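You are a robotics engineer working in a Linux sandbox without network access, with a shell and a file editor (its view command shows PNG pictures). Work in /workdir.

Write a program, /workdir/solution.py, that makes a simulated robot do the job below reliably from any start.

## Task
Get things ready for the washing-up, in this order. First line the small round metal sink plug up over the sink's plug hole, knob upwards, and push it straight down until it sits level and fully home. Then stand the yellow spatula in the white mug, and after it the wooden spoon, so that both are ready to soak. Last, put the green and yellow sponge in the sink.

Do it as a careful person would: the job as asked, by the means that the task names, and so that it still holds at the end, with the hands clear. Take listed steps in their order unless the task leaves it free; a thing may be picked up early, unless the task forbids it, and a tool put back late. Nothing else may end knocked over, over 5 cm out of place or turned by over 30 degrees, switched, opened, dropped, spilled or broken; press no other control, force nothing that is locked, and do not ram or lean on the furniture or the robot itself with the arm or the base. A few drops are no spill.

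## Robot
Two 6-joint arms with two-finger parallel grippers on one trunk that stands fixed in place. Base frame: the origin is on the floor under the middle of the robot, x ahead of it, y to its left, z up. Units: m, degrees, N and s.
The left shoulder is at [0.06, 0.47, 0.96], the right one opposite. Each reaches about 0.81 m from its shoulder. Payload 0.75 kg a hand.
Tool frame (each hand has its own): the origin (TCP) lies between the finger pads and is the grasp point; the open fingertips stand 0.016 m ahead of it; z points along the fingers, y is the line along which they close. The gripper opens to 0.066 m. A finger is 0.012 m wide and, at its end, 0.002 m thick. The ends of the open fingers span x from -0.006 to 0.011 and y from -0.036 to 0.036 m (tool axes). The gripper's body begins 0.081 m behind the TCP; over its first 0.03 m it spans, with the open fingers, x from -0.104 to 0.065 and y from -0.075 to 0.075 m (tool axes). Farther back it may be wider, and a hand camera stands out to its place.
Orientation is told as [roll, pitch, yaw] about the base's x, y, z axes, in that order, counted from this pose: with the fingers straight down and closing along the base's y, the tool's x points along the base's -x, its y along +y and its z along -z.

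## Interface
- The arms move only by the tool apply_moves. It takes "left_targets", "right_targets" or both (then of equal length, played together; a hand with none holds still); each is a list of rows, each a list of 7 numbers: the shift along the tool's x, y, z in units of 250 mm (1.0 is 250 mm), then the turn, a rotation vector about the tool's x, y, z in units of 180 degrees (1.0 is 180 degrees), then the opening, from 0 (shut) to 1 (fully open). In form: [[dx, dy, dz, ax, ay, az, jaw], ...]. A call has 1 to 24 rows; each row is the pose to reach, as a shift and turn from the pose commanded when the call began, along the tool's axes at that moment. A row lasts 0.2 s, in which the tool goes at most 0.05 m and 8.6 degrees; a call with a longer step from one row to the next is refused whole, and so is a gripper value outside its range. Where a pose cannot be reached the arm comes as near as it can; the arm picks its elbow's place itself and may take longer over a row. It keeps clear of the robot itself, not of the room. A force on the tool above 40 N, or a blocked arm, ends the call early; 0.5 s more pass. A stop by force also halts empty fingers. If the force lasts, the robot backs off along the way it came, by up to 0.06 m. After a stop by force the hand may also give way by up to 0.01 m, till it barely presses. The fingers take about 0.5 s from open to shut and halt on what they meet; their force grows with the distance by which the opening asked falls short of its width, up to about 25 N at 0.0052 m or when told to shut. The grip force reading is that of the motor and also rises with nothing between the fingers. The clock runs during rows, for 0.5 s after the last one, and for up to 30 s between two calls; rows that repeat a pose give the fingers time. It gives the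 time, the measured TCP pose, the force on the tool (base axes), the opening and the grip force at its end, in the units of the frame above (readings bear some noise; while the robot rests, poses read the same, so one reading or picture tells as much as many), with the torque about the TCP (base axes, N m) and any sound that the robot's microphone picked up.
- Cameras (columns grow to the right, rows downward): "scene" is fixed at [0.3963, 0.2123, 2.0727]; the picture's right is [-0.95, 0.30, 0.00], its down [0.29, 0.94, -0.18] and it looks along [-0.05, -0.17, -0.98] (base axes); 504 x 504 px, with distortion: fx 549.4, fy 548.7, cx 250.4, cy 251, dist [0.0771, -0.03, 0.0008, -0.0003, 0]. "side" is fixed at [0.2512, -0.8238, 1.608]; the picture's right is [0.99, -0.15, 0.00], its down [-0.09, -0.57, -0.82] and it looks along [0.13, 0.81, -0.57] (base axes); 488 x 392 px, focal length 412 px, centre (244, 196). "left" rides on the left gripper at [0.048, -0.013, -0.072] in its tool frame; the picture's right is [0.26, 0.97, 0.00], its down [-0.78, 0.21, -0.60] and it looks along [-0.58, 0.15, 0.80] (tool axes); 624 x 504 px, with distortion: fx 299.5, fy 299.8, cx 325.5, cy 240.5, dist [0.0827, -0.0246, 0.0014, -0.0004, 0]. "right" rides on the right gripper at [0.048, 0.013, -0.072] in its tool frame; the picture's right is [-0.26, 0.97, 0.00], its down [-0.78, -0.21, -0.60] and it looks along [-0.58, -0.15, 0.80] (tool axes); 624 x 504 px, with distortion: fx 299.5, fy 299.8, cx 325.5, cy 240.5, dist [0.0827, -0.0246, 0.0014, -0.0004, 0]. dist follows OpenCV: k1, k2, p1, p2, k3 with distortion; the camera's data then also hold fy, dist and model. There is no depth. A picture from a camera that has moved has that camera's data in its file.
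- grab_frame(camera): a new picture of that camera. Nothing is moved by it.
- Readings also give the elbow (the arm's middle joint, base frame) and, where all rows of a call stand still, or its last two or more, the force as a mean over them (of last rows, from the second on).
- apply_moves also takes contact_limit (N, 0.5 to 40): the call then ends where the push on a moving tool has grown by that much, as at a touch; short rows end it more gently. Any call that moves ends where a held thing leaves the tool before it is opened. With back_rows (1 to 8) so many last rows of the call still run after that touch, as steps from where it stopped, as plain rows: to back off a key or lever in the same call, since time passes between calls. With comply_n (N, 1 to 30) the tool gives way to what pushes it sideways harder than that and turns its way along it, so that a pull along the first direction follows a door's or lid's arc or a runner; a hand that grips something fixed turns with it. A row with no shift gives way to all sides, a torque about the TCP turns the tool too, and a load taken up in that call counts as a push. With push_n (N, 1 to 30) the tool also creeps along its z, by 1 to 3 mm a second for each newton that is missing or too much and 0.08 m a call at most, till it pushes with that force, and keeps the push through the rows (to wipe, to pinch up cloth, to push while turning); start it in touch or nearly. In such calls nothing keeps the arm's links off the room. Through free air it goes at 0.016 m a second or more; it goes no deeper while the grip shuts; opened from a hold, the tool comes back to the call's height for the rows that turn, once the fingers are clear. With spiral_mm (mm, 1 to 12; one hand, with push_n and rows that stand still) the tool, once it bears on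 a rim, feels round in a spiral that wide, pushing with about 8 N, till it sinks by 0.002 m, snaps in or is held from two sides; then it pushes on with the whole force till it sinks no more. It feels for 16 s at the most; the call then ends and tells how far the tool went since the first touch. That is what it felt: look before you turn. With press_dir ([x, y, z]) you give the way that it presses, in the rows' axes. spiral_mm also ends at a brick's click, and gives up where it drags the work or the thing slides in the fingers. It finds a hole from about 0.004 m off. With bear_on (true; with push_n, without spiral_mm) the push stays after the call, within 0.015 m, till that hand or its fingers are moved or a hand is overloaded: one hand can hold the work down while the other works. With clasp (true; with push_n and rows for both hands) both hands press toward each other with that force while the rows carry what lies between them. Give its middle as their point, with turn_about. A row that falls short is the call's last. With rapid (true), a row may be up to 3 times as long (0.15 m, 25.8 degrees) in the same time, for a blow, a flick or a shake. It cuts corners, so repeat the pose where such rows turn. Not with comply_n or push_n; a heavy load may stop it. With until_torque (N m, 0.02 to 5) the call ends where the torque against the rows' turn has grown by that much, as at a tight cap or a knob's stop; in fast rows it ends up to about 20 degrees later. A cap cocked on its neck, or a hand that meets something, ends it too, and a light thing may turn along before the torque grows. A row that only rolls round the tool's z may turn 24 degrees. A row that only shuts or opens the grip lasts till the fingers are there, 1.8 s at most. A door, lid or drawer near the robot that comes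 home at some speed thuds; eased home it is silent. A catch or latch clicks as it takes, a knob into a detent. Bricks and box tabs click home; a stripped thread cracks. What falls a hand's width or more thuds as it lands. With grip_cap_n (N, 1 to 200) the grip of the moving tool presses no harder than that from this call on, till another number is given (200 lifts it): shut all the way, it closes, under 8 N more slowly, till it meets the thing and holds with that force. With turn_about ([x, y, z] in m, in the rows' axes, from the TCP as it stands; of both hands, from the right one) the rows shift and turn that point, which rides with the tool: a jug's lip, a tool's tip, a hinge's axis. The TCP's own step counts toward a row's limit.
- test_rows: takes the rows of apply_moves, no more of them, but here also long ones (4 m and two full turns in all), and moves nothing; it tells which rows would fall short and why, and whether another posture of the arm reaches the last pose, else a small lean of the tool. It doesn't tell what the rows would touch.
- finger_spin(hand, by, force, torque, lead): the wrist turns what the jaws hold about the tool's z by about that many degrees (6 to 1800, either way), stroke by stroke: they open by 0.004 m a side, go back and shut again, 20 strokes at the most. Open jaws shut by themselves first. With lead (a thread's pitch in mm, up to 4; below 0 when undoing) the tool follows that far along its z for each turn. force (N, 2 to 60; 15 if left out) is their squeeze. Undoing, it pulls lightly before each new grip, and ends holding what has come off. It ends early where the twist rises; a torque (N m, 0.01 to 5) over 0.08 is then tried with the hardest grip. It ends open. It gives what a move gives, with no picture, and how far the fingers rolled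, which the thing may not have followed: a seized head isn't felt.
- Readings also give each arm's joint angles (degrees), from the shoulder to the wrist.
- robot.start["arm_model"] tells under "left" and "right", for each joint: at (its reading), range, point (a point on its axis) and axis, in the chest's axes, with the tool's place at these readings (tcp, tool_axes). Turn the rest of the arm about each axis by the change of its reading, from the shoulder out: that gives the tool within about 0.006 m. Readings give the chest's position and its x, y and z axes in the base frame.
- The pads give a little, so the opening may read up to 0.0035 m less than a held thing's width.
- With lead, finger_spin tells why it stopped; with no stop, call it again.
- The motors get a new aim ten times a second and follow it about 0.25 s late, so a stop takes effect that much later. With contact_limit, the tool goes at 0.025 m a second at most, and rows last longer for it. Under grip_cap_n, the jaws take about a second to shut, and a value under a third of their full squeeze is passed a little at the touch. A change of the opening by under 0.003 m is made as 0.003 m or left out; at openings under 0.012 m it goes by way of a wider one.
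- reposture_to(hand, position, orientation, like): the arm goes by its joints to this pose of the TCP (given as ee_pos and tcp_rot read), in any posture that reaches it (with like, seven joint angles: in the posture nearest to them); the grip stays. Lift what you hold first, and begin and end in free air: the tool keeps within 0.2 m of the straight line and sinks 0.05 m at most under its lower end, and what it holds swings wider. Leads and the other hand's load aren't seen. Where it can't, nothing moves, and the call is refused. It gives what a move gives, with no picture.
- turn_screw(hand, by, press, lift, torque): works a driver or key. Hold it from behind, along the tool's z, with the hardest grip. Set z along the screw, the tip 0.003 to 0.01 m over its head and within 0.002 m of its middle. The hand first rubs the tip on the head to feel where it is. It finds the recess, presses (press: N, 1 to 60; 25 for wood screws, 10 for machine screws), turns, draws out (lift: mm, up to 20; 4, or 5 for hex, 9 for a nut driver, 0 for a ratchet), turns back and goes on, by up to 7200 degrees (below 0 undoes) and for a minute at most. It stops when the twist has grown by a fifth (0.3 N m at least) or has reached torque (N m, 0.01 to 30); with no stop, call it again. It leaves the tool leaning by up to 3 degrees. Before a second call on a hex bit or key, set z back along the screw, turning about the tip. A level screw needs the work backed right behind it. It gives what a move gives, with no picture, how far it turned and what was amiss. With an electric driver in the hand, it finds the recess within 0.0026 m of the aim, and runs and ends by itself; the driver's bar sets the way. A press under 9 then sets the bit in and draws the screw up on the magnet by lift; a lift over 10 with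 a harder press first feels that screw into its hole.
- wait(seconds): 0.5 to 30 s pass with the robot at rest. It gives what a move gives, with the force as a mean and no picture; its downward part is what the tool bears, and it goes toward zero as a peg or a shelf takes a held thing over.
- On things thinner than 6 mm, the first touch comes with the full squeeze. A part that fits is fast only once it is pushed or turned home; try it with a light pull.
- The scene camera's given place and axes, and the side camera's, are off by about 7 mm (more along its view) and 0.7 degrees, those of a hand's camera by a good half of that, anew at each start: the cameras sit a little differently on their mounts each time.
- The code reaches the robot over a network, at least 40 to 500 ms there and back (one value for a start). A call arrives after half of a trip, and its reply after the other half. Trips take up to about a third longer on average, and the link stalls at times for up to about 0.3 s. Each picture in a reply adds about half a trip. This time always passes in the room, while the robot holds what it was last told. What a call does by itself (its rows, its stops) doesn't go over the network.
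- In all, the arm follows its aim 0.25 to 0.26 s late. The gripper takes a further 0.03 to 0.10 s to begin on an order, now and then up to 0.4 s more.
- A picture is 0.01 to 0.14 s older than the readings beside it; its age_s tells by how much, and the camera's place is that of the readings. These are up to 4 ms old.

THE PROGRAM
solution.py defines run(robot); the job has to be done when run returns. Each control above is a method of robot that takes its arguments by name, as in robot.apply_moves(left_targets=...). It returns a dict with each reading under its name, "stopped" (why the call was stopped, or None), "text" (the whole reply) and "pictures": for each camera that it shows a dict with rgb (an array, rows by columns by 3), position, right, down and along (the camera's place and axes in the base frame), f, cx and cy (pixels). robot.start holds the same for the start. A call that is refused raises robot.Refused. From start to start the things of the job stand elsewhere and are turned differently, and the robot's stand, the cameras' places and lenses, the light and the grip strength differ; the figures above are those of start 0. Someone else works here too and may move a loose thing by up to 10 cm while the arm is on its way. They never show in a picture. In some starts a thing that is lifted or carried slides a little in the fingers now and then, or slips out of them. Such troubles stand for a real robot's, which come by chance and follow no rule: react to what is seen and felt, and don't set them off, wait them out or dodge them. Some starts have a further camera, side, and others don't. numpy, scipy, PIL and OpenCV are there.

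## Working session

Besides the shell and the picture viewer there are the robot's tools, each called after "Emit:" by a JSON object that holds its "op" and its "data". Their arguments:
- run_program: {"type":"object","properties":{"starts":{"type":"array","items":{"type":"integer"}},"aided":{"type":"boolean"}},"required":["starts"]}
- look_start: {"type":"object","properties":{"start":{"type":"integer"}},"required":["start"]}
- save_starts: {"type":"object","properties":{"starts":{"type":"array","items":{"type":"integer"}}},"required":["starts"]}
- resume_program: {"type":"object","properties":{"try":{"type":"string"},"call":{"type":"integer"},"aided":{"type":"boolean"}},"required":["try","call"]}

Start 0 reads:
time: 0.0
left_ee_pos: [0.3007, 0.4703, 1.1862]
left_tcp_rot: [0.0, 0.5, -0.1]
left_contact_force: [0.3, 0.0, 0.3]
left_ft_torque: [0.0, 0.03, 0.01]
left_width: 0.0659
left_grip_force: 0.0
left_joint angles: [-0.1, -17.2, 0.0, 83.2, 0.0, 114.5, -0.2]
left_elbow: [0.0281, 0.4699, 1.264]
right_ee_pos: [0.2559, -0.1367, 1.1916]
right_tcp_rot: [-0.6, 0.4, 0.1]
right_contact_force: [-0.3, 1.6, 1.1]
right_ft_torque: [-0.02, 0.0, -0.02]
right_width: 0.0659
right_grip_force: 0.0
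right_joint angles: [59.5, 14.4, 0.0, 44.4, 0.1, 121.9, 59.4]
right_elbow: [0.1272, -0.356, 1.236]
chest position: [-0.0001, 0.0001, 0.96]
chest axes: [[1.0, 0.0, 0.0], [0.0, 1.0, 0.0], [0.0, 0.0, 1.0]]
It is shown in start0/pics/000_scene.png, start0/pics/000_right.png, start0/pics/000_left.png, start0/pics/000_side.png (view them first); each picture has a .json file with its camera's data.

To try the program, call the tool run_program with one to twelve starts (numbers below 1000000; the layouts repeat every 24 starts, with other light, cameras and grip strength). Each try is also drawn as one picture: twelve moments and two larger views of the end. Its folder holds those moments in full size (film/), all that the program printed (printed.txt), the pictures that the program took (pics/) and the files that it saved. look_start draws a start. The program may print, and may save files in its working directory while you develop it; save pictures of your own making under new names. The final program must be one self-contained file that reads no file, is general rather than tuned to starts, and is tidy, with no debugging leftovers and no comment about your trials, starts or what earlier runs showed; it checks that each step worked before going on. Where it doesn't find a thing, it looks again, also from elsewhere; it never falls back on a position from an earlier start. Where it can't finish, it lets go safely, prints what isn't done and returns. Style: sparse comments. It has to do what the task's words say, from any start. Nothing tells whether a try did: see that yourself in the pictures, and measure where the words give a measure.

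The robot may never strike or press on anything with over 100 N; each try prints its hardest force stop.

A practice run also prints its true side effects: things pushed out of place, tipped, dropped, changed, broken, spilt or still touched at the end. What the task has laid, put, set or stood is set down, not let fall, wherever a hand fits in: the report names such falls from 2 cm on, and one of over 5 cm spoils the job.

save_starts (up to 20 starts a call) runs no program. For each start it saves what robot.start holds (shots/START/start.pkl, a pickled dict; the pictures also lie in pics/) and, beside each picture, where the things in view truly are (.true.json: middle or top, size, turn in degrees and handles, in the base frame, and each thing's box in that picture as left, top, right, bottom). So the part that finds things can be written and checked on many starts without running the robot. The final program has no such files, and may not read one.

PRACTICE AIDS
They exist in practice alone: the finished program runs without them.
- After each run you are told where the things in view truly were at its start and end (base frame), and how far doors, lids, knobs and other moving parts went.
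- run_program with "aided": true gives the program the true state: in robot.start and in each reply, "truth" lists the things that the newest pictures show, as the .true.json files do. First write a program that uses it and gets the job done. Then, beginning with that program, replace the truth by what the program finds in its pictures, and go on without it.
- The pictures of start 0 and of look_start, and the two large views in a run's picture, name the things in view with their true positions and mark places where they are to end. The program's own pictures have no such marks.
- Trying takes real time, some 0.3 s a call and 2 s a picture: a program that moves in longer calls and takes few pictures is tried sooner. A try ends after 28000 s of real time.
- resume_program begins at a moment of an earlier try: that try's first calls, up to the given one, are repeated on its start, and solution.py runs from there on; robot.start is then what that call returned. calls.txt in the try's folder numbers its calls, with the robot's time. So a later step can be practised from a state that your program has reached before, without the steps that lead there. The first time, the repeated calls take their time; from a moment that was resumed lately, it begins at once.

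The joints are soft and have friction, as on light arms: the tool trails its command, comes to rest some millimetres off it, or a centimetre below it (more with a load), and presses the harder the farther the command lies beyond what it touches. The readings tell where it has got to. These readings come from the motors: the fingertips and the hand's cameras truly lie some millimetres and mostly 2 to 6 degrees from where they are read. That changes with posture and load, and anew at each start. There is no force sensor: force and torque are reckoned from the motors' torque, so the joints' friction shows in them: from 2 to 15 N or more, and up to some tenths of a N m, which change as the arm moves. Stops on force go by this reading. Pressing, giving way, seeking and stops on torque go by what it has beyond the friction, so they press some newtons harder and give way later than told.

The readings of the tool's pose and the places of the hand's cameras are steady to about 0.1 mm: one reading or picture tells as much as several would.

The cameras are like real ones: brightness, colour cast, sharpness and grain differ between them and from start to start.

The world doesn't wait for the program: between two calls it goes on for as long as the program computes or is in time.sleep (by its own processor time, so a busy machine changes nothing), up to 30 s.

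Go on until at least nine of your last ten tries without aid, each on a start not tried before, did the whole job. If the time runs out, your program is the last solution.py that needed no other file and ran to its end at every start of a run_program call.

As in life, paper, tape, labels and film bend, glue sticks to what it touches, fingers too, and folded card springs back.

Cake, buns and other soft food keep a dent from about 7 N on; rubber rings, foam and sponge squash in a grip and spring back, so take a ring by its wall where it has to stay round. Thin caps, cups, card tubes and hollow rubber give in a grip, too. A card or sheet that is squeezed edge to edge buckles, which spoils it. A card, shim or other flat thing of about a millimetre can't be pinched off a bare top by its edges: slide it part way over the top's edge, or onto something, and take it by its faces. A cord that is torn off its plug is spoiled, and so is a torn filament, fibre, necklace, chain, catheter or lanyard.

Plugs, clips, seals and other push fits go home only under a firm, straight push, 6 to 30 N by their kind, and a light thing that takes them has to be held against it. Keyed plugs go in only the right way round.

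```bash
cd /workdir; ls -laR . | head -50; cat start0/pics/*.json; nproc; python3 -V; python3 -c "import cv2, scipy, numpy; print(cv2.__version__, scipy.__version__, numpy.__version__)"; pip list 2>/dev/null
```

```text
.:
total 16
drwxr-xr-x  4 agent agent 4096 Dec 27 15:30 .
drwxr-xr-x 22 root  root  4096 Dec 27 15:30 ..
drwxr-xr-x  2 agent agent 4096 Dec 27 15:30 pics
drwxr-xr-x  3 agent agent 4096 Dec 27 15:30 start0

./pics:
total 8
drwxr-xr-x 2 agent agent 4096 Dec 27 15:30 .
drwxr-xr-x 4 agent agent 4096 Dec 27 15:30 ..

./start0:
total 12
drwxr-xr-x 3 agent agent 4096 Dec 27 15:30 .
drwxr-xr-x 4 agent agent 4096 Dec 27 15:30 ..
drwxr-xr-x 2 agent agent 4096 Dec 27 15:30 pics

./start0/pics:
total 1588
drwxr-xr-x 2 agent agent   4096 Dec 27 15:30 .
drwxr-xr-x 3 agent agent   4096 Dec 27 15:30 ..
-rw-r--r-- 1 agent agent    276 Jan  1  1970 000_left.json
-rw-r--r-- 1 agent agent 411261 Jan  1  1970 000_left.png
-rw-r--r-- 1 agent agent    279 Jan  1  1970 000_right.json
-rw-r--r-- 1 agent agent 461881 Jan  1  1970 000_right.png
-rw-r--r-- 1 agent agent    275 Jan  1  1970 000_scene.json
-rw-r--r-- 1 agent agent 420546 Jan  1  1970 000_scene.png
-rw-r--r-- 1 agent agent    197 Jan  1  1970 000_side.json
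-rw-r--r-- 1 agent agent 299860 Jan  1  1970 000_side.png
{"position": [0.2527, 0.458, 1.2595], "right": [-0.2542, 0.9672, 0.0013], "down": [0.7824, 0.2049, 0.5881], "along": [0.5685, 0.1505, -0.8088], "f": 299.5, "cx": 325.5, "cy": 240.5, "fy": 299.8, "dist": [0.0827, -0.0246, 0.0014, -0.0004, 0], "model": "radial", "age_s": 0.046}{"position": [0.2075, -0.1231, 1.2642], "right": [0.2542, 0.967, -0.0129], "down": [0.7818, -0.1976, 0.5914], "along": [0.5694, -0.1604, -0.8063], "f": 299.5, "cx": 325.5, "cy": 240.5, "fy": 299.8, "dist": [0.0827, -0.0246, 0.0014, -0.0004, 0], "model": "radial", "age_s": 0.025}{"position": [0.3963, 0.2123, 2.0727], "right": [-0.9541, 0.2996, 0.0], "down": [0.2946, 0.9383, -0.1809], "along": [-0.0542, -0.1726, -0.9835], "f": 549.4, "cx": 250.4, "cy": 251.0, "fy": 548.7, "dist": [0.0771, -0.03, 0.0008, -0.0003, 0], "model": "radial", "age_s": 0.065}{"position": [0.2512, -0.8238, 1.608], "right": [0.9883, -0.1526, 0.0], "down": [-0.0874, -0.566, -0.8198], "along": [0.1251, 0.8102, -0.5727], "f": 411.6, "cx": 244.0, "cy": 196.0, "age_s": 0.086}2
Python 3.13.15
4.12.0 1.16.1 2.3.5
```

View /workdir/start0/pics/000_scene.png

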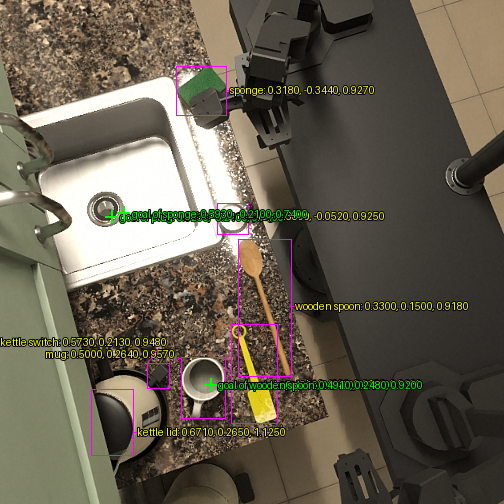

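View /workdir/start0/pics/000_right.png

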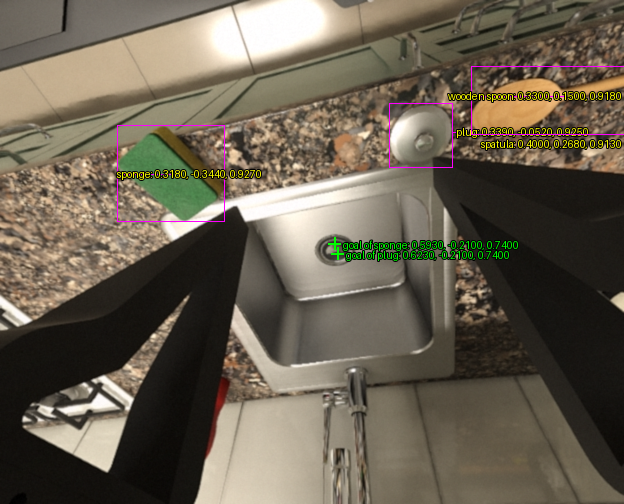

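View /workdir/start0/pics/000_left.png

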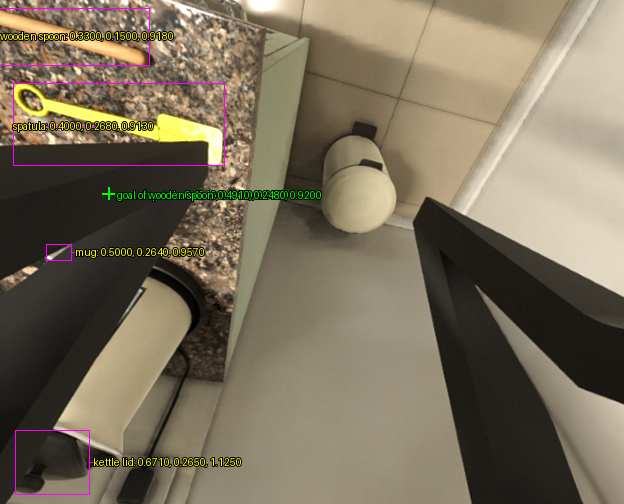

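View /workdir/start0/pics/000_side.png

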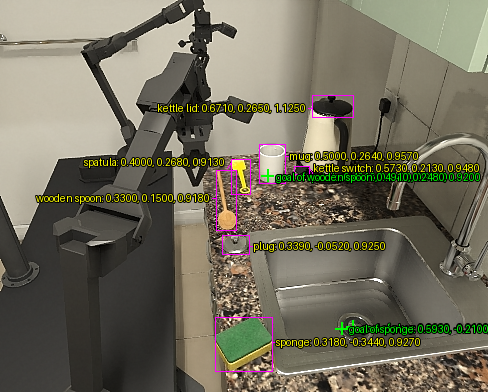

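Emit:
{"op": "save_starts", "data": {"starts": [0,1,2,3,4,5,6,7,8,9,10,11,12,13,14,15,16,17,18,19]}}

```text
shots/0: start.pkl, pics/000_scene.true.json, pics/000_right.true.json, pics/000_left.true.json, pics/000_side.true.json
shots/1: start.pkl, pics/000_scene.true.json, pics/000_right.true.json, pics/000_left.true.json, pics/000_side.true.json
shots/2: start.pkl, pics/000_scene.true.json, pics/000_right.true.json, pics/000_left.true.json, pics/000_side.true.json
shots/3: start.pkl, pics/000_scene.true.json, pics/000_right.true.json, pics/000_left.true.json, pics/000_side.true.json
shots/4: start.pkl, pics/000_scene.true.json, pics/000_right.true.json, pics/000_left.true.json, pics/000_side.true.json
shots/5: start.pkl, pics/000_scene.true.json, pics/000_right.true.json, pics/000_left.true.json, pics/000_side.true.json
shots/6: start.pkl, pics/000_scene.true.json, pics/000_right.true.json, pics/000_left.true.json, pics/000_side.true.json
shots/7: start.pkl, pics/000_scene.true.json, pics/000_right.true.json, pics/000_left.true.json, pics/000_side.true.json
shots/8: start.pkl, pics/000_scene.true.json, pics/000_right.true.json, pics/000_left.true.json, pics/000_side.true.json
shots/9: start.pkl, pics/000_scene.true.json, pics/000_right.true.json, pics/000_left.true.json, pics/000_side.true.json
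shots/10: start.pkl, pics/000_scene.true.json, pics/000_right.true.json, pics/000_left.true.json, pics/000_side.true.json
shots/11: start.pkl, pics/000_scene.true.json, pics/000_right.true.json, pics/000_left.true.json, pics/000_side.true.json
shots/12: start.pkl, pics/000_scene.true.json, pics/000_right.true.json, pics/000_left.true.json, pics/000_side.true.json
shots/13: start.pkl, pics/000_scene.true.json, pics/000_right.true.json, pics/000_left.true.json, pics/000_side.true.json
shots/14: start.pkl, pics/000_scene.true.json, pics/000_right.true.json, pics/000_left.true.json, pics/000_side.true.json
shots/15: start.pkl, pics/000_scene.true.json, pics/000_right.true.json, pics/000_left.true.json, pics/000_side.true.json
shots/16: start.pkl, pics/000_scene.true.json, pics/000_right.true.json, pics/000_left.true.json, pics/000_side.true.json
shots/17: start.pkl, pics/000_scene.true.json, pics/000_right.true.json, pics/000_left.true.json, pics/000_side.true.json
shots/18: start.pkl, pics/000_scene.true.json, pics/000_right.true.json, pics/000_left.true.json, pics/000_side.true.json
shots/19: start.pkl, pics/000_scene.true.json, pics/000_right.true.json, pics/000_left.true.json, pics/000_side.true.json
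```

Emit:
{"op": "save_starts", "data": {"starts": [20,21,22,23,24,25,26,27,28,29,30,31,32,33,34,35,36,37,38,39]}}

```text
shots/20: start.pkl, pics/000_scene.true.json, pics/000_right.true.json, pics/000_left.true.json, pics/000_side.true.json
shots/21: start.pkl, pics/000_scene.true.json, pics/000_right.true.json, pics/000_left.true.json, pics/000_side.true.json
shots/22: start.pkl, pics/000_scene.true.json, pics/000_right.true.json, pics/000_left.true.json, pics/000_side.true.json
shots/23: start.pkl, pics/000_scene.true.json, pics/000_right.true.json, pics/000_left.true.json, pics/000_side.true.json
shots/24: start.pkl, pics/000_scene.true.json, pics/000_right.true.json, pics/000_left.true.json, pics/000_side.true.json
shots/25: start.pkl, pics/000_scene.true.json, pics/000_right.true.json, pics/000_left.true.json, pics/000_side.true.json
shots/26: start.pkl, pics/000_scene.true.json, pics/000_right.true.json, pics/000_left.true.json, pics/000_side.true.json
shots/27: start.pkl, pics/000_scene.true.json, pics/000_right.true.json, pics/000_left.true.json, pics/000_side.true.json
shots/28: start.pkl, pics/000_scene.true.json, pics/000_right.true.json, pics/000_left.true.json, pics/000_side.true.json
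shots/29: start.pkl, pics/000_scene.true.json, pics/000_right.true.json, pics/000_left.true.json, pics/000_side.true.json
shots/30: start.pkl, pics/000_scene.true.json, pics/000_right.true.json, pics/000_left.true.json, pics/000_side.true.json
shots/31: start.pkl, pics/000_scene.true.json, pics/000_right.true.json, pics/000_left.true.json, pics/000_side.true.json
shots/32: start.pkl, pics/000_scene.true.json, pics/000_right.true.json, pics/000_left.true.json, pics/000_side.true.json
shots/33: start.pkl, pics/000_scene.true.json, pics/000_right.true.json, pics/000_left.true.json, pics/000_side.true.json
shots/34: start.pkl, pics/000_scene.true.json, pics/000_right.true.json, pics/000_left.true.json, pics/000_side.true.json
shots/35: start.pkl, pics/000_scene.true.json, pics/000_right.true.json, pics/000_left.true.json, pics/000_side.true.json
shots/36: start.pkl, pics/000_scene.true.json, pics/000_right.true.json, pics/000_left.true.json, pics/000_side.true.json
shots/37: start.pkl, pics/000_scene.true.json, pics/000_right.true.json, pics/000_left.true.json, pics/000_side.true.json
shots/38: start.pkl, pics/000_scene.true.json, pics/000_right.true.json, pics/000_left.true.json, pics/000_side.true.json
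shots/39: start.pkl, pics/000_scene.true.json, pics/000_right.true.json, pics/000_left.true.json, pics/000_side.true.json
```

```bash
cd /workdir; ls shots/0 shots/0/pics; cat shots/0/pics/000_scene.true.json; echo; cat shots/0/pics/000_right.true.json; echo; python3 -c "
import pickle,numpy as np
d=pickle.load(open('shots/0/start.pkl','rb'))
for k,v in d.items():
    if k=='pictures':
        for c,p in v.items(): print(c,{a:(b.shape if a=='rgb' else b) for a,b in p.items()})
    else: print(k,':',v)
"
```

```text
shots/0:
pics
start.pkl

shots/0/pics:
000_left.json
000_left.png
000_left.true.json
000_right.json
000_right.png
000_right.true.json
000_scene.json
000_scene.png
000_scene.true.json
000_side.json
000_side.png
000_side.true.json
{"time_s": 0.0, "things": [{"name": "plug", "centre": [0.339, -0.052, 0.925], "size": [0.068, 0.068, 0.027], "yaw": 3.0, "tilt": 3, "foot_top_z": [0.91, 0.94], "handles": [[0.339, -0.052, 0.934]], "box": [217, 203, 248, 234]}, {"name": "kitchen sink plug hole", "top": [0.623, -0.21, 0.74], "size": [0.024, 0.024], "yaw": -90.0}, {"name": "spatula", "centre": [0.4, 0.268, 0.913], "size": [0.205, 0.044, 0.007], "yaw": -90.0, "tilt": 0, "foot_top_z": [0.909, 0.916], "box": [231, 324, 277, 423]}, {"name": "mug", "centre": [0.5, 0.264, 0.957], "size": [0.116, 0.078, 0.095], "yaw": 60.0, "tilt": 0, "foot_top_z": [0.91, 1.005], "handles": [[0.526, 0.31, 0.965]], "box": [181, 357, 225, 418]}, {"name": "wooden spoon", "centre": [0.33, 0.15, 0.918], "size": [0.299, 0.048, 0.016], "yaw": -90.0, "tilt": 0, "foot_top_z": [0.91, 0.926], "handles": [[0.33, 0.209, 0.916]], "box": [238, 239, 291, 376]}, {"name": "sponge", "centre": [0.318, -0.344, 0.927], "corners": [[0.371, -0.356, 0.915], [0.349, -0.3, 0.914], [0.265, -0.333, 0.939], [0.287, -0.389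, 0.939]], "top_z": 0.944, "box": [176, 66, 226, 115]}, {"name": "sink bowl inside", "top": [0.593, -0.21, 0.74], "size": [0.306, 0.346], "yaw": -90.0}, {"name": "kettle lid", "centre": [0.671, 0.265, 1.125], "handles": [[0.67, 0.281, 1.148]], "moves": "turns", "axis": [1.0, 0.0, 0.0], "pivot": [0.67, 0.206, 1.125], "now": -0.0, "shut_open": [0.0, 82.0], "box": [91, 389, 133, 455]}, {"name": "kettle switch", "centre": [0.573, 0.213, 0.948], "handles": [[0.569, 0.21, 0.952]], "moves": "turns", "axis": [0.5, -0.87, 0.0], "pivot": [0.607, 0.232, 0.948], "now": 0.0, "shut_open": [0.0, 14.0], "box": [147, 363, 169, 388]}]}
{"time_s": 0.0, "things": [{"name": "plug", "centre": [0.339, -0.052, 0.925], "size": [0.068, 0.068, 0.027], "yaw": 3.0, "tilt": 3, "foot_top_z": [0.91, 0.94], "handles": [[0.339, -0.052, 0.934]], "box": [389, 103, 452, 167]}, {"name": "kitchen sink plug hole", "top": [0.623, -0.21, 0.74], "size": [0.024, 0.024], "yaw": -90.0}, {"name": "spatula", "centre": [0.4, 0.268, 0.913], "size": [0.205, 0.044, 0.007], "yaw": -90.0, "tilt": 0, "foot_top_z": [0.909, 0.916], "box": [626, 123, 657, 152]}, {"name": "mug", "centre": [0.5, 0.264, 0.957], "size": [0.116, 0.078, 0.095], "yaw": 60.0, "tilt": 0, "foot_top_z": [0.91, 1.005], "handles": [[0.526, 0.31, 0.965]]}, {"name": "wooden spoon", "centre": [0.33, 0.15, 0.918], "size": [0.299, 0.048, 0.016], "yaw": -90.0, "tilt": 0, "foot_top_z": [0.91, 0.926], "handles": [[0.33, 0.209, 0.916]], "box": [471, 66, 658, 134]}, {"name": "sponge", "centre": [0.318, -0.344, 0.927], "corners": [[0.371, -0.356, 0.915], [0.349, -0.3, 0.914], [0.265, -0.333, 0.939], [0.287, -0.389, 0.939]], "top_z": 0.944, "box": [117, 125, 224, 221]}, {"name": "sink bowl inside", "top": [0.593, -0.21, 0.74], "size": [0.306, 0.346], "yaw": -90.0}, {"name":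 "kettle lid", "centre": [0.671, 0.265, 1.125], "handles": [[0.67, 0.281, 1.148]], "moves": "turns", "axis": [1.0, 0.0, 0.0], "pivot": [0.67, 0.206, 1.125], "now": -0.0, "shut_open": [0.0, 82.0]}, {"name": "kettle switch", "centre": [0.573, 0.213, 0.948], "handles": [[0.569, 0.21, 0.952]], "moves": "turns", "axis": [0.5, -0.87, 0.0], "pivot": [0.607, 0.232, 0.948], "now": 0.0, "shut_open": [0.0, 14.0]}]}
stopped : None
text : time: 0.0
left_ee_pos: [0.3007, 0.4703, 1.1862]
left_tcp_rot: [0.0, 0.5, -0.1]
left_contact_force: [0.3, 0.0, 0.3]
left_ft_torque: [0.0, 0.03, 0.01]
left_width: 0.0659
left_grip_force: 0.0
left_joint angles: [-0.1, -17.2, 0.0, 83.2, 0.0, 114.5, -0.2]
left_elbow: [0.0281, 0.4699, 1.264]
right_ee_pos: [0.2559, -0.1367, 1.1916]
right_tcp_rot: [-0.6, 0.4, 0.1]
right_contact_force: [-0.3, 1.6, 1.1]
right_ft_torque: [-0.02, 0.0, -0.02]
right_width: 0.0659
right_grip_force: 0.0
right_joint angles: [59.5, 14.4, 0.0, 44.4, 0.1, 121.9, 59.4]
right_elbow: [0.1272, -0.356, 1.236]
chest position: [-0.0001, 0.0001, 0.96]
chest axes: [[1.0, 0.0, 0.0], [0.0, 1.0, 0.0], [0.0, 0.0, 1.0]]
time : 0.0
left_ee_pos : [0.3007, 0.4703, 1.1862]
left_tcp_rot : [0.0, 0.5, -0.1]
left_contact_force : [0.3, 0.0, 0.3]
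left_ft_torque : [0.0, 0.03, 0.01]
left_width : 0.0659
left_grip_force : 0.0
left_joint angles : [-0.1, -17.2, 0.0, 83.2, 0.0, 114.5, -0.2]
left_elbow : [0.0281, 0.4699, 1.264]
right_ee_pos : [0.2559, -0.1367, 1.1916]
right_tcp_rot : [-0.6, 0.4, 0.1]
right_contact_force : [-0.3, 1.6, 1.1]
right_ft_torque : [-0.02, 0.0, -0.02]
right_width : 0.0659
right_grip_force : 0.0
right_joint angles : [59.5, 14.4, 0.0, 44.4, 0.1, 121.9, 59.4]
right_elbow : [0.1272, -0.356, 1.236]
chest position : [-0.0001, 0.0001, 0.96]
chest axes : [[1.0, 0.0, 0.0], [0.0, 1.0, 0.0], [0.0, 0.0, 1.0]]
scene {'position': array([0.3963, 0.2123, 2.0727]), 'right': array([-0.9541,  0.2996,  0.    ]), 'down': array([ 0.2946,  0.9383, -0.1809]), 'along': array([-0.0542, -0.1726, -0.9835]), 'f': 549.4, 'cx': 250.4, 'cy': 251.0, 'fy': 548.7, 'dist': array([ 0.0771, -0.03  ,  0.0008, -0.0003,  0.    ]), 'model': 'radial', 'age_s': 0.065, 'rgb': (504, 504, 3)}
right {'position': array([ 0.2075, -0.1231,  1.2642]), 'right': array([ 0.2542,  0.967 , -0.0129]), 'down': array([ 0.7818, -0.1976,  0.5914]), 'along': array([ 0.5694, -0.1604, -0.8063]), 'f': 299.5, 'cx': 325.5, 'cy': 240.5, 'fy': 299.8, 'dist': array([ 0.0827, -0.0246,  0.0014, -0.0004,  0.    ]), 'model': 'radial', 'age_s': 0.025, 'rgb': (504, 624, 3)}
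left {'position': array([0.2527, 0.458 , 1.2595]), 'right': array([-0.2542,  0.9672,  0.0013]), 'down': array([0.7824, 0.2049, 0.5881]), 'along': array([ 0.5685,  0.1505, -0.8088]), 'f': 299.5, 'cx': 325.5, 'cy': 240.5, 'fy': 299.8, 'dist': array([ 0.0827, -0.0246,  0.0014, -0.0004,  0.    ]), 'model': 'radial', 'age_s': 0.046, 'rgb': (504, 624, 3)}
side {'position': array([ 0.2512, -0.8238,  1.608 ]), 'right': array([ 0.9883, -0.1526,  0.    ]), 'down': array([-0.0874, -0.566 , -0.8198]), 'along': array([ 0.1251,  0.8102, -0.5727]), 'f': 411.6, 'cx': 244.0, 'cy': 196.0, 'age_s': 0.086, 'rgb': (392, 488, 3)}
arm_model : {'left': {'at': [-0.12, -17.17, 0.0, 83.19, 0.03, 114.49, -0.22], 'range': [[-175.0, 175.0], [-104.0, 70.0], [0.0, 0.0], [2.0, 178.0], [-175.0, 175.0], [-105.0, 126.0], [-175.0, 175.0]], 'point': [[0.06, 0.47, -0.048], [0.06, 0.47, 0.0], [0.06, 0.47, 0.0], [0.0283, 0.4699, 0.3042], [0.2111, 0.4703, 0.3855], [0.3025, 0.4705, 0.4261], [0.3015, 0.4705, 0.3214]], 'axis': [[0.0, 0.0, -1.0], [-0.0021, 1.0, 0.0], [0.0, 0.0, 0.0], [-0.0021, 1.0, 0.0], [-0.9137, -0.0019, -0.4064], [-0.0019, 1.0, -0.0005], [0.009, 0.0005, 1.0]], 'slides': [False, False, False, False, False, False, False], 'tcp': [0.3007, 0.4704, 0.2264], 'tool_axes': [[-1.0, 0.0012, 0.0082], [0.0012, 1.0, -0.0006], [-0.0082, -0.0005, -1.0]]}, 'right': {'at': [59.53, 14.4, 0.0, 44.38, 0.12, 121.93, 59.41], 'range': [[-175.0, 175.0], [-104.0, 70.0], [0.0, 0.0], [2.0, 178.0], [-175.0, 175.0], [-105.0, 126.0], [-175.0, 175.0]], 'point': [[0.06, -0.47, -0.0481], [0.06, -0.47, 0.0], [0.06, -0.47, 0.0], [0.1271, -0.356, 0.2758], [0.2138, -0.2086, 0.3795], [0.2572, -0.1349, 0.4313], [0.2564, -0.1359, 0.3266]], 'axis': [[0.0, 0.0, 1.0], [-0.8619, 0.5071, 0.0], [0.0, 0.0, 0.0], [-0.8619, 0.5071, 0.0], [0.4337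, 0.737, 0.5184], [-0.8624, 0.5062, 0.0018], [-0.0078, -0.0097, -0.9999]], 'slides': [False, False, False, False, False, False, False], 'tcp': [0.2557, -0.1368, 0.2316], 'tool_axes': [[-1.0, -0.0024, 0.007], [-0.0025, 1.0, -0.0097], [-0.007, -0.0097, -0.9999]]}}
```

```bash
cd /workdir; cat > summ.py <<'E'
import json,pickle,glob,numpy as np
for s in range(40):
    d=pickle.load(open(f'shots/{s}/start.pkl','rb'))
    T={}
    for f in glob.glob(f'shots/{s}/pics/*.true.json'):
        for t in json.load(open(f))['things']: T[t['name']]=t
    def c(n):
        t=T.get(n)
        if not t: return 'none'
        p=t.get('centre',t.get('top'))
        return '%.3f %.3f %.3f %s'%(*p,t.get('yaw',''))
    print(s,'| plug',c('plug'),'| hole',c('kitchen sink plug hole'),'| spat',c('spatula'),'| spoon',c('wooden spoon'),'| mug',c('mug'),'| sponge',c('sponge'),'| kl',c('kettle lid'), list(d['pictures']))
    print('     ',set(T)-{'plug','kitchen sink plug hole','spatula','wooden spoon','mug','sponge','kettle lid','kettle switch','sink bowl inside'}, d['left_ee_pos'],d['right_ee_pos'],d['pictures']['scene']['position'], T['spatula']['size'],T['wooden spoon']['size'],T['mug']['size'],T['plug']['size'])
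E
python3 summ.py
cat > mont.py <<'E'
import sys,cv2,numpy as np
def mont(files,cols,out,scale=1.0):
    ims=[cv2.imread(f) for f in files]
    ims=[cv2.resize(i,None,fx=scale,fy=scale,interpolation=cv2.INTER_AREA if scale<1 else cv2.INTER_CUBIC) for i in ims]
    h=max(i.shape[0] for i in ims); w=max(i.shape[1] for i in ims)
    rows=(len(ims)+cols-1)//cols
    M=np.zeros((rows*h,cols*w,3),np.uint8)
    for k,i in enumerate(ims):
        r,c=divmod(k,cols); M[r*h:r*h+i.shape[0],c*w:c*w+i.shape[1]]=i
        cv2.putText(M,'/'.join(files[k].split('/')[-3:]).replace('pics/','')[-28:],(c*w+3,r*h+14),0,0.45,(0,255,255),1)
    cv2.imwrite(out,M)
if __name__=='__main__':
    mont(sys.argv[4:],int(sys.argv[2]),sys.argv[1],float(sys.argv[3]))
E
mkdir -p v; python3 mont.py v/m1.png 4 1 $(for i in 0 1 2 3 4 5 6 7 8 9 10 11; do echo shots/$i/pics/000_scene.png; done)
```

```text
0 | plug 0.339 -0.052 0.925 3.0 | hole 0.623 -0.210 0.740 -90.0 | spat 0.400 0.268 0.913 -90.0 | spoon 0.330 0.150 0.918 -90.0 | mug 0.500 0.264 0.957 60.0 | sponge 0.318 -0.344 0.927  | kl 0.671 0.265 1.125  ['scene', 'right', 'left', 'side']
      set() [0.3007, 0.4703, 1.1862] [0.2559, -0.1367, 1.1916] [0.3963 0.2123 2.0727] [0.205, 0.044, 0.007] [0.299, 0.048, 0.016] [0.116, 0.078, 0.095] [0.068, 0.068, 0.027]
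1 | plug 0.366 -0.044 0.923 -105.0 | hole 0.673 -0.161 0.740 -90.0 | spat 0.486 0.394 0.913 -180.0 | spoon 0.361 0.181 0.918 90.0 | mug 0.520 0.189 0.957 123.0 | sponge 0.366 -0.314 0.926  | kl none ['scene', 'right', 'left', 'side']
      set() [0.3007, 0.4703, 1.1879] [0.2649, -0.1186, 1.1911] [0.2377 0.0148 2.0421] [0.205, 0.044, 0.007] [0.299, 0.048, 0.016] [0.116, 0.078, 0.095] [0.068, 0.068, 0.027]
2 | plug 0.323 -0.105 0.923 161.0 | hole 0.623 -0.211 0.740 -90.0 | spat 0.418 0.352 0.913 -173.0 | spoon 0.330 0.150 0.918 -90.0 | mug 0.496 0.236 0.957 -102.0 | sponge 0.324 -0.269 0.926  | kl 0.671 0.264 1.125  ['scene', 'right', 'left', 'side']
      set() [0.2584, 0.1331, 1.1924] [0.2532, -0.1415, 1.1922] [ 0.2512 -0.1414  2.0453] [0.205, 0.044, 0.007] [0.299, 0.048, 0.016] [0.116, 0.078, 0.095] [0.068, 0.068, 0.027]
3 | plug 0.261 -0.051 0.923 -78.0 | hole 0.573 -0.210 0.740 -90.0 | spat 0.351 0.293 0.913 95.0 | spoon 0.261 0.155 0.918 91.0 | mug 0.450 0.208 0.957 90.0 | sponge 0.263 -0.380 0.926  | kl 0.621 0.265 1.125  ['scene', 'right', 'left', 'side']
      {'kettle', 'tap spout'} [0.3009, 0.4697, 1.1906] [0.2999, -0.19, 1.1922] [-0.0185  0.13    2.0015] [0.205, 0.044, 0.007] [0.299, 0.048, 0.016] [0.116, 0.078, 0.095] [0.068, 0.068, 0.027]
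4 | plug 0.312 -0.074 0.923 -29.0 | hole 0.623 -0.211 0.740 -90.0 | spat 0.433 0.269 0.913 -64.0 | spoon 0.330 0.150 0.918 -90.0 | mug 0.461 0.054 0.957 -145.0 | sponge 0.336 -0.297 0.927  | kl 0.671 0.264 1.125  ['scene', 'right', 'left', 'side']
      {'tap spout'} [0.3012, 0.4702, 1.1879] [0.3011, -0.1881, 1.1924] [ 0.3798 -0.1575  2.079 ] [0.205, 0.044, 0.007] [0.299, 0.048, 0.016] [0.116, 0.078, 0.095] [0.068, 0.068, 0.027]
5 | plug 0.379 -0.117 0.923 116.0 | hole 0.673 -0.260 0.740 -90.0 | spat 0.450 0.218 0.913 -90.0 | spoon 0.356 0.115 0.918 -89.0 | mug 0.559 0.163 0.957 -105.0 | sponge 0.365 -0.292 0.926  | kl none ['scene', 'right', 'left', 'side']
      set() [0.3003, 0.4698, 1.1891] [0.2576, -0.1342, 1.1918] [ 0.3545 -0.3975  2.0263] [0.205, 0.044, 0.007] [0.299, 0.048, 0.016] [0.116, 0.078, 0.095] [0.068, 0.068, 0.027]
6 | plug 0.321 -0.132 0.923 -112.0 | hole 0.623 -0.261 0.740 -90.0 | spat 0.383 0.299 0.913 -9.0 | spoon 0.366 0.083 0.918 -81.0 | mug 0.477 0.099 0.957 87.0 | sponge 0.323 -0.260 0.926  | kl none ['scene', 'right', 'left', 'side']
      set() [0.3008, 0.4702, 1.1899] [0.2526, -0.1428, 1.1921] [ 0.3481 -0.026   2.1115] [0.205, 0.044, 0.007] [0.299, 0.048, 0.016] [0.116, 0.078, 0.095] [0.068, 0.068, 0.027]
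7 | plug 0.284 -0.058 0.923 -133.0 | hole 0.573 -0.210 0.740 -90.0 | spat 0.352 0.223 0.913 -81.0 | spoon 0.259 0.208 0.918 -89.0 | mug 0.460 0.241 0.957 -81.0 | sponge 0.271 -0.322 0.926  | kl 0.621 0.265 1.125  ['scene', 'right', 'left', 'side']
      {'kettle base', 'kettle', 'milk pan'} [0.3003, 0.4698, 1.1574] [0.3005, -0.47, 1.1582] [ 0.0582 -0.1749  2.0062] [0.205, 0.044, 0.007] [0.299, 0.048, 0.016] [0.116, 0.078, 0.095] [0.068, 0.068, 0.027]
8 | plug 0.321 -0.181 0.923 -91.0 | hole 0.623 -0.261 0.740 -90.0 | spat 0.400 0.217 0.913 -90.0 | spoon 0.330 0.100 0.918 -90.0 | mug 0.485 0.136 0.957 -102.0 | sponge 0.317 -0.344 0.926  | kl none ['scene', 'right', 'left', 'side']
      set() [0.301, 0.47, 1.1875] [0.2761, -0.2215, 1.1925] [0.4578 0.4312 2.0355] [0.205, 0.044, 0.007] [0.299, 0.048, 0.016] [0.116, 0.078, 0.095] [0.068, 0.068, 0.027]
9 | plug 0.383 -0.074 0.923 56.0 | hole 0.673 -0.210 0.740 -90.0 | spat 0.457 0.241 0.913 95.0 | spoon 0.365 0.151 0.918 93.0 | mug 0.557 0.066 0.957 -106.0 | sponge 0.368 -0.332 0.926  | kl none ['scene', 'right', 'left', 'side']
      set() [0.3006, 0.4706, 1.189] [0.2542, -0.1403, 1.1924] [ 0.4586 -0.2442  2.0545] [0.205, 0.044, 0.007] [0.299, 0.048, 0.016] [0.116, 0.078, 0.095] [0.068, 0.068, 0.027]
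10 | plug 0.375 -0.140 0.923 -100.0 | hole 0.673 -0.211 0.740 -90.0 | spat 0.464 0.340 0.913 -13.0 | spoon 0.358 0.122 0.918 -91.0 | mug 0.558 0.200 0.957 -98.0 | sponge 0.371 -0.271 0.927  | kl none ['scene', 'right', 'left', 'side']
      set() [0.301, 0.4698, 1.1879] [0.2613, -0.1268, 1.192] [0.3827 0.2841 2.0736] [0.205, 0.044, 0.007] [0.299, 0.048, 0.016] [0.116, 0.078, 0.095] [0.068, 0.068, 0.027]
11 | plug 0.323 -0.125 0.923 69.0 | hole 0.623 -0.260 0.740 -90.0 | spat 0.400 0.218 0.913 -90.0 | spoon 0.330 0.100 0.918 -90.0 | mug 0.503 0.061 0.957 -92.0 | sponge 0.325 -0.276 0.926  | kl none ['scene', 'right', 'left', 'side']
      set() [0.3003, 0.4699, 1.1888] [0.2954, -0.1963, 1.1921] [0.3759 0.1389 2.1099] [0.205, 0.044, 0.007] [0.299, 0.048, 0.016] [0.116, 0.078, 0.095] [0.068, 0.068, 0.027]
12 | plug 0.323 -0.152 0.923 -105.0 | hole 0.623 -0.211 0.740 -90.0 | spat 0.400 0.267 0.913 -90.0 | spoon 0.321 0.123 0.918 83.0 | mug 0.456 0.081 0.957 -152.0 | sponge 0.334 -0.281 0.926  | kl 0.671 0.264 1.125  ['scene', 'right', 'left', 'side']
      set() [0.3011, 0.4699, 1.1868] [0.2652, -0.1179, 1.1907] [0.2846 0.0516 2.0892] [0.205, 0.044, 0.007] [0.299, 0.048, 0.016] [0.116, 0.078, 0.095] [0.068, 0.068, 0.027]
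13 | plug 0.365 -0.081 0.923 166.0 | hole 0.673 -0.210 0.740 -90.0 | spat 0.427 0.357 0.913 -173.0 | spoon 0.440 0.146 0.918 79.0 | mug 0.550 0.208 0.957 90.0 | sponge 0.386 -0.278 0.927  | kl none ['scene', 'right', 'left', 'side']
      set() [0.3005, 0.4702, 1.1579] [0.3004, -0.47, 1.1581] [0.4837 0.1002 2.0607] [0.205, 0.044, 0.007] [0.299, 0.048, 0.016] [0.116, 0.078, 0.095] [0.068, 0.068, 0.027]
14 | plug 0.327 -0.166 0.923 -47.0 | hole 0.623 -0.261 0.740 -90.0 | spat 0.453 0.285 0.913 46.0 | spoon 0.330 0.100 0.918 -90.0 | mug 0.468 0.041 0.957 -7.0 | sponge 0.310 -0.296 0.926  | kl none ['scene', 'right', 'left', 'side']
      set() [0.3009, 0.4702, 1.1896] [0.3015, -0.1866, 1.1919] [0.0247 0.0475 2.0369] [0.205, 0.044, 0.007] [0.299, 0.048, 0.016] [0.116, 0.078, 0.095] [0.068, 0.068, 0.027]
15 | plug 0.261 -0.098 0.923 -93.0 | hole 0.573 -0.211 0.740 -90.0 | spat 0.433 0.278 0.913 -55.0 | spoon 0.280 0.150 0.918 -90.0 | mug 0.414 0.080 0.957 169.0 | sponge 0.267 -0.205 0.926  | kl 0.621 0.264 1.125  ['scene', 'right', 'left', 'side']
      {'kettle', 'tap spout'} [0.3008, 0.4694, 1.1925] [0.2528, -0.1423, 1.1923] [0.2652 0.2434 2.0804] [0.205, 0.044, 0.007] [0.299, 0.048, 0.016] [0.116, 0.078, 0.095] [0.068, 0.068, 0.027]
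16 | plug 0.321 -0.029 0.923 117.0 | hole 0.623 -0.110 0.740 -90.0 | spat 0.421 0.286 0.913 87.0 | spoon 0.301 0.234 0.918 -89.0 | mug 0.520 0.254 0.957 82.0 | sponge 0.326 -0.227 0.926  | kl none ['scene', 'right', 'left', 'side']
      {'milk pan'} [0.2599, 0.13, 1.1923] [0.3004, -0.47, 1.1581] [0.3516 0.0414 1.9901] [0.205, 0.044, 0.007] [0.299, 0.048, 0.016] [0.116, 0.078, 0.095] [0.068, 0.068, 0.027]
17 | plug 0.266 -0.176 0.923 42.0 | hole 0.573 -0.261 0.740 -90.0 | spat 0.372 0.242 0.913 89.0 | spoon 0.280 0.100 0.918 -90.0 | mug 0.407 0.042 0.957 3.0 | sponge 0.265 -0.340 0.926  | kl 0.621 0.214 1.125  ['scene', 'right', 'left', 'side']
      {'tap spout'} [0.3005, 0.4701, 1.1883] [0.302, -0.1862, 1.1919] [0.1423 0.1906 2.0785] [0.205, 0.044, 0.007] [0.299, 0.048, 0.016] [0.116, 0.078, 0.095] [0.068, 0.068, 0.027]
18 | plug 0.312 -0.144 0.923 -121.0 | hole 0.623 -0.211 0.740 -90.0 | spat 0.400 0.267 0.913 -90.0 | spoon 0.330 0.150 0.918 -90.0 | mug 0.501 0.289 0.957 -70.0 | sponge 0.314 -0.279 0.926  | kl 0.671 0.264 1.125  ['scene', 'right', 'left', 'side']
      set() [0.2624, 0.124, 1.1919] [0.2519, -0.143, 1.1919] [ 0.3739 -0.3074  2.0202] [0.205, 0.044, 0.007] [0.299, 0.048, 0.016] [0.116, 0.078, 0.095] [0.068, 0.068, 0.027]
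19 | plug 0.391 -0.117 0.925 -180.0 | hole 0.673 -0.160 0.740 -90.0 | spat 0.450 0.318 0.913 -90.0 | spoon 0.383 0.145 0.918 -93.0 | mug 0.546 0.303 0.957 -173.0 | sponge 0.379 -0.307 0.930  | kl none ['scene', 'right', 'left', 'side']
      {'milk pan'} [0.2574, 0.1345, 1.192] [0.3007, -0.4702, 1.1581] [0.247  0.0065 1.9904] [0.205, 0.044, 0.007] [0.299, 0.048, 0.016] [0.116, 0.078, 0.095] [0.068, 0.068, 0.027]
20 | plug 0.270 -0.064 0.923 3.0 | hole 0.573 -0.160 0.740 -90.0 | spat 0.389 0.420 0.913 -175.0 | spoon 0.333 0.177 0.919 84.0 | mug 0.469 0.097 0.957 -64.0 | sponge 0.273 -0.241 0.926  | kl 0.621 0.315 1.125  ['scene', 'right', 'left', 'side']
      {'kettle base', 'kettle', 'milk pan'} [0.3007, 0.4705, 1.1581] [0.3006, -0.4695, 1.1579] [0.3095 0.1532 2.0208] [0.205, 0.044, 0.007] [0.299, 0.048, 0.016] [0.116, 0.078, 0.095] [0.068, 0.068, 0.027]
21 | plug 0.287 -0.160 0.925 168.0 | hole 0.573 -0.261 0.740 -90.0 | spat 0.350 0.217 0.913 -90.0 | spoon 0.272 0.137 0.918 -88.0 | mug 0.459 0.116 0.957 74.0 | sponge 0.273 -0.360 0.926  | kl 0.621 0.214 1.125  ['scene', 'right', 'left', 'side']
      {'tap spout'} [0.3008, 0.4698, 1.1888] [0.2708, -0.2281, 1.1928] [-0.0049  0.0742  2.0454] [0.205, 0.044, 0.007] [0.299, 0.048, 0.016] [0.116, 0.078, 0.095] [0.068, 0.068, 0.027]
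22 | plug 0.262 -0.099 0.923 17.0 | hole 0.573 -0.211 0.740 -90.0 | spat 0.423 0.251 0.913 42.0 | spoon 0.258 0.153 0.918 -91.0 | mug 0.417 0.070 0.957 107.0 | sponge 0.268 -0.259 0.927  | kl 0.621 0.264 1.125  ['scene', 'right', 'left', 'side']
      {'kettle'} [0.3009, 0.4695, 1.1885] [0.2544, -0.1397, 1.1915] [0.3866 0.26   2.0817] [0.205, 0.044, 0.007] [0.299, 0.048, 0.016] [0.116, 0.078, 0.095] [0.068, 0.068, 0.027]
23 | plug 0.323 -0.215 0.923 25.0 | hole 0.623 -0.211 0.740 -90.0 | spat 0.370 0.269 0.913 -99.0 | spoon 0.406 0.078 0.918 176.0 | mug 0.480 0.318 0.957 66.0 | sponge 0.330 -0.396 0.926  | kl 0.671 0.264 1.125  ['scene', 'right', 'left', 'side']
      set() [0.3008, 0.4703, 1.1877] [0.2646, -0.1192, 1.1915] [ 0.3719 -0.3023  2.0205] [0.205, 0.044, 0.007] [0.299, 0.048, 0.016] [0.116, 0.078, 0.095] [0.068, 0.068, 0.027]
24 | plug 0.339 -0.052 0.925 3.0 | hole 0.623 -0.211 0.740 -90.0 | spat 0.400 0.267 0.913 -90.0 | spoon 0.330 0.150 0.918 -90.0 | mug 0.500 0.263 0.957 60.0 | sponge 0.318 -0.344 0.927  | kl 0.671 0.264 1.125  ['scene', 'right', 'left', 'side']
      {'tap spout'} [0.3006, 0.4704, 1.1871] [0.3033, -0.1823, 1.1918] [0.375  0.1008 2.0843] [0.205, 0.044, 0.007] [0.299, 0.048, 0.016] [0.116, 0.078, 0.095] [0.068, 0.068, 0.027]
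25 | plug 0.366 -0.044 0.923 -104.0 | hole 0.673 -0.160 0.740 -90.0 | spat 0.486 0.394 0.913 -180.0 | spoon 0.361 0.181 0.918 90.0 | mug 0.520 0.189 0.957 123.0 | sponge 0.366 -0.314 0.926  | kl 0.721 0.315 1.125  ['scene', 'right', 'left', 'side']
      {'milk pan'} [0.3002, 0.4706, 1.1582] [0.3008, -0.4705, 1.1583] [0.0182 0.1254 2.3062] [0.205, 0.044, 0.007] [0.299, 0.048, 0.016] [0.116, 0.078, 0.095] [0.068, 0.068, 0.027]
26 | plug 0.323 -0.105 0.923 161.0 | hole 0.623 -0.210 0.740 -90.0 | spat 0.418 0.352 0.913 -173.0 | spoon 0.330 0.150 0.918 -90.0 | mug 0.496 0.236 0.957 -102.0 | sponge 0.324 -0.269 0.926  | kl 0.671 0.265 1.125  ['scene', 'right', 'left', 'side']
      set() [0.2627, 0.1249, 1.1923] [0.2604, -0.1273, 1.1918] [ 0.3032 -0.2695  2.0249] [0.205, 0.044, 0.007] [0.299, 0.048, 0.016] [0.116, 0.078, 0.095] [0.068, 0.068, 0.027]
27 | plug 0.261 -0.051 0.923 -78.0 | hole 0.573 -0.210 0.740 -90.0 | spat 0.351 0.293 0.913 95.0 | spoon 0.261 0.155 0.918 91.0 | mug 0.450 0.208 0.957 90.0 | sponge 0.263 -0.380 0.926  | kl 0.621 0.265 1.125  ['scene', 'right', 'left', 'side']
      {'kettle'} [0.3008, 0.4696, 1.1901] [0.2517, -0.145, 1.1916] [ 0.3608 -0.2016  2.0563] [0.205, 0.044, 0.007] [0.299, 0.048, 0.016] [0.116, 0.078, 0.095] [0.068, 0.068, 0.027]
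28 | plug 0.312 -0.074 0.923 -29.0 | hole 0.623 -0.210 0.740 -90.0 | spat 0.433 0.269 0.913 -64.0 | spoon 0.330 0.150 0.918 -90.0 | mug 0.461 0.054 0.957 -145.0 | sponge 0.336 -0.297 0.927  | kl 0.671 0.265 1.125  ['scene', 'right', 'left', 'side']
      set() [0.3012, 0.4703, 1.1879] [0.252, -0.1444, 1.1918] [ 0.2621 -0.0388  2.0856] [0.205, 0.044, 0.007] [0.299, 0.048, 0.016] [0.116, 0.078, 0.095] [0.068, 0.068, 0.027]
29 | plug 0.379 -0.117 0.923 116.0 | hole 0.673 -0.260 0.740 -90.0 | spat 0.450 0.218 0.913 -90.0 | spoon 0.356 0.115 0.918 -89.0 | mug 0.559 0.163 0.957 -105.0 | sponge 0.365 -0.292 0.926  | kl none ['scene', 'right', 'left', 'side']
      set() [0.3007, 0.4696, 1.1896] [0.3039, -0.1831, 1.1925] [0.2431 0.3883 2.0345] [0.205, 0.044, 0.007] [0.299, 0.048, 0.016] [0.116, 0.078, 0.095] [0.068, 0.068, 0.027]
30 | plug 0.321 -0.132 0.923 -112.0 | hole 0.623 -0.261 0.740 -90.0 | spat 0.383 0.299 0.913 -9.0 | spoon 0.366 0.083 0.918 -81.0 | mug 0.477 0.099 0.957 87.0 | sponge 0.323 -0.260 0.926  | kl none ['scene', 'right', 'left', 'side']
      set() [0.3007, 0.4703, 1.1899] [0.2609, -0.1267, 1.1918] [ 0.3494 -0.0294  2.1114] [0.205, 0.044, 0.007] [0.299, 0.048, 0.016] [0.116, 0.078, 0.095] [0.068, 0.068, 0.027]
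31 | plug 0.284 -0.058 0.923 -133.0 | hole 0.573 -0.210 0.740 -90.0 | spat 0.352 0.223 0.913 -81.0 | spoon 0.259 0.208 0.918 -89.0 | mug 0.460 0.241 0.957 -81.0 | sponge 0.271 -0.322 0.926  | kl 0.621 0.265 1.125  ['scene', 'right', 'left', 'side']
      {'kettle'} [0.3009, 0.4698, 1.1877] [0.2563, -0.1361, 1.1917] [0.3433 0.1565 2.0939] [0.205, 0.044, 0.007] [0.299, 0.048, 0.016] [0.116, 0.078, 0.095] [0.068, 0.068, 0.027]
32 | plug 0.321 -0.181 0.923 -91.0 | hole 0.623 -0.261 0.740 -90.0 | spat 0.400 0.217 0.913 -90.0 | spoon 0.330 0.100 0.918 -90.0 | mug 0.485 0.136 0.957 -102.0 | sponge 0.317 -0.344 0.926  | kl none ['scene', 'right', 'left', 'side']
      set() [0.3008, 0.4698, 1.1875] [0.289, -0.2044, 1.1924] [ 0.3532 -0.3145  2.0563] [0.205, 0.044, 0.007] [0.299, 0.048, 0.016] [0.116, 0.078, 0.095] [0.068, 0.068, 0.027]
33 | plug 0.383 -0.074 0.923 56.0 | hole 0.673 -0.210 0.740 -90.0 | spat 0.457 0.241 0.913 95.0 | spoon 0.365 0.151 0.918 93.0 | mug 0.557 0.066 0.957 -106.0 | sponge 0.368 -0.332 0.926  | kl none ['scene', 'right', 'left', 'side']
      set() [0.3006, 0.4703, 1.1889] [0.2526, -0.1428, 1.1922] [ 0.2218 -0.144   2.0488] [0.205, 0.044, 0.007] [0.299, 0.048, 0.016] [0.116, 0.078, 0.095] [0.068, 0.068, 0.027]
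34 | plug 0.375 -0.140 0.923 -100.0 | hole 0.673 -0.211 0.740 -90.0 | spat 0.464 0.340 0.913 -13.0 | spoon 0.358 0.122 0.918 -91.0 | mug 0.558 0.200 0.957 -98.0 | sponge 0.371 -0.271 0.927  | kl none ['scene', 'right', 'left', 'side']
      set() [0.3008, 0.4704, 1.1877] [0.2651, -0.1192, 1.1914] [0.424  0.3221 2.0669] [0.205, 0.044, 0.007] [0.299, 0.048, 0.016] [0.116, 0.078, 0.095] [0.068, 0.068, 0.027]
35 | plug 0.323 -0.125 0.923 68.0 | hole 0.623 -0.261 0.740 -90.0 | spat 0.400 0.217 0.913 -90.0 | spoon 0.330 0.100 0.918 -90.0 | mug 0.503 0.061 0.957 -92.0 | sponge 0.325 -0.276 0.926  | kl none ['scene', 'right', 'left', 'side']
      set() [0.3005, 0.4697, 1.1886] [0.2529, -0.1426, 1.1918] [0.2263 0.0555 2.0982] [0.205, 0.044, 0.007] [0.299, 0.048, 0.016] [0.116, 0.078, 0.095] [0.068, 0.068, 0.027]
36 | plug 0.323 -0.152 0.923 -105.0 | hole 0.623 -0.210 0.740 -90.0 | spat 0.400 0.268 0.913 -90.0 | spoon 0.321 0.123 0.918 83.0 | mug 0.456 0.082 0.957 -152.0 | sponge 0.334 -0.281 0.926  | kl 0.671 0.265 1.125  ['scene', 'right', 'left', 'side']
      set() [0.3007, 0.47, 1.1877] [0.2506, -0.1458, 1.1921] [0.3837 0.1305 2.0907] [0.205, 0.044, 0.007] [0.299, 0.048, 0.016] [0.116, 0.078, 0.095] [0.068, 0.068, 0.027]
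37 | plug 0.365 -0.081 0.923 166.0 | hole 0.673 -0.210 0.740 -90.0 | spat 0.427 0.357 0.913 -173.0 | spoon 0.440 0.146 0.918 79.0 | mug 0.550 0.208 0.957 90.0 | sponge 0.386 -0.278 0.927  | kl none ['scene', 'right', 'left', 'side']
      set() [0.264, 0.1214, 1.1915] [0.3008, -0.47, 1.1582] [0.3807 0.2727 1.9884] [0.205, 0.044, 0.007] [0.299, 0.048, 0.016] [0.116, 0.078, 0.095] [0.068, 0.068, 0.027]
38 | plug 0.327 -0.166 0.923 -47.0 | hole 0.623 -0.260 0.740 -90.0 | spat 0.453 0.285 0.913 46.0 | spoon 0.330 0.100 0.918 -90.0 | mug 0.468 0.041 0.957 -7.0 | sponge 0.310 -0.296 0.926  | kl none ['scene', 'right', 'left', 'side']
      set() [0.3008, 0.4703, 1.1893] [0.2564, -0.1364, 1.1917] [ 0.3822 -0.3836  2.0306] [0.205, 0.044, 0.007] [0.299, 0.048, 0.016] [0.116, 0.078, 0.095] [0.068, 0.068, 0.027]
39 | plug 0.261 -0.098 0.923 -93.0 | hole 0.573 -0.211 0.740 -90.0 | spat 0.433 0.278 0.913 -55.0 | spoon 0.280 0.150 0.918 -90.0 | mug 0.414 0.080 0.957 169.0 | sponge 0.267 -0.205 0.926  | kl 0.621 0.264 1.125  ['scene', 'right', 'left', 'side']
      {'kettle', 'tap spout'} [0.2657, 0.1173, 1.1909] [0.2677, -0.1135, 1.1918] [0.3087 0.2488 2.04  ] [0.205, 0.044, 0.007] [0.299, 0.048, 0.016] [0.116, 0.078, 0.095] [0.068, 0.068, 0.027]
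```

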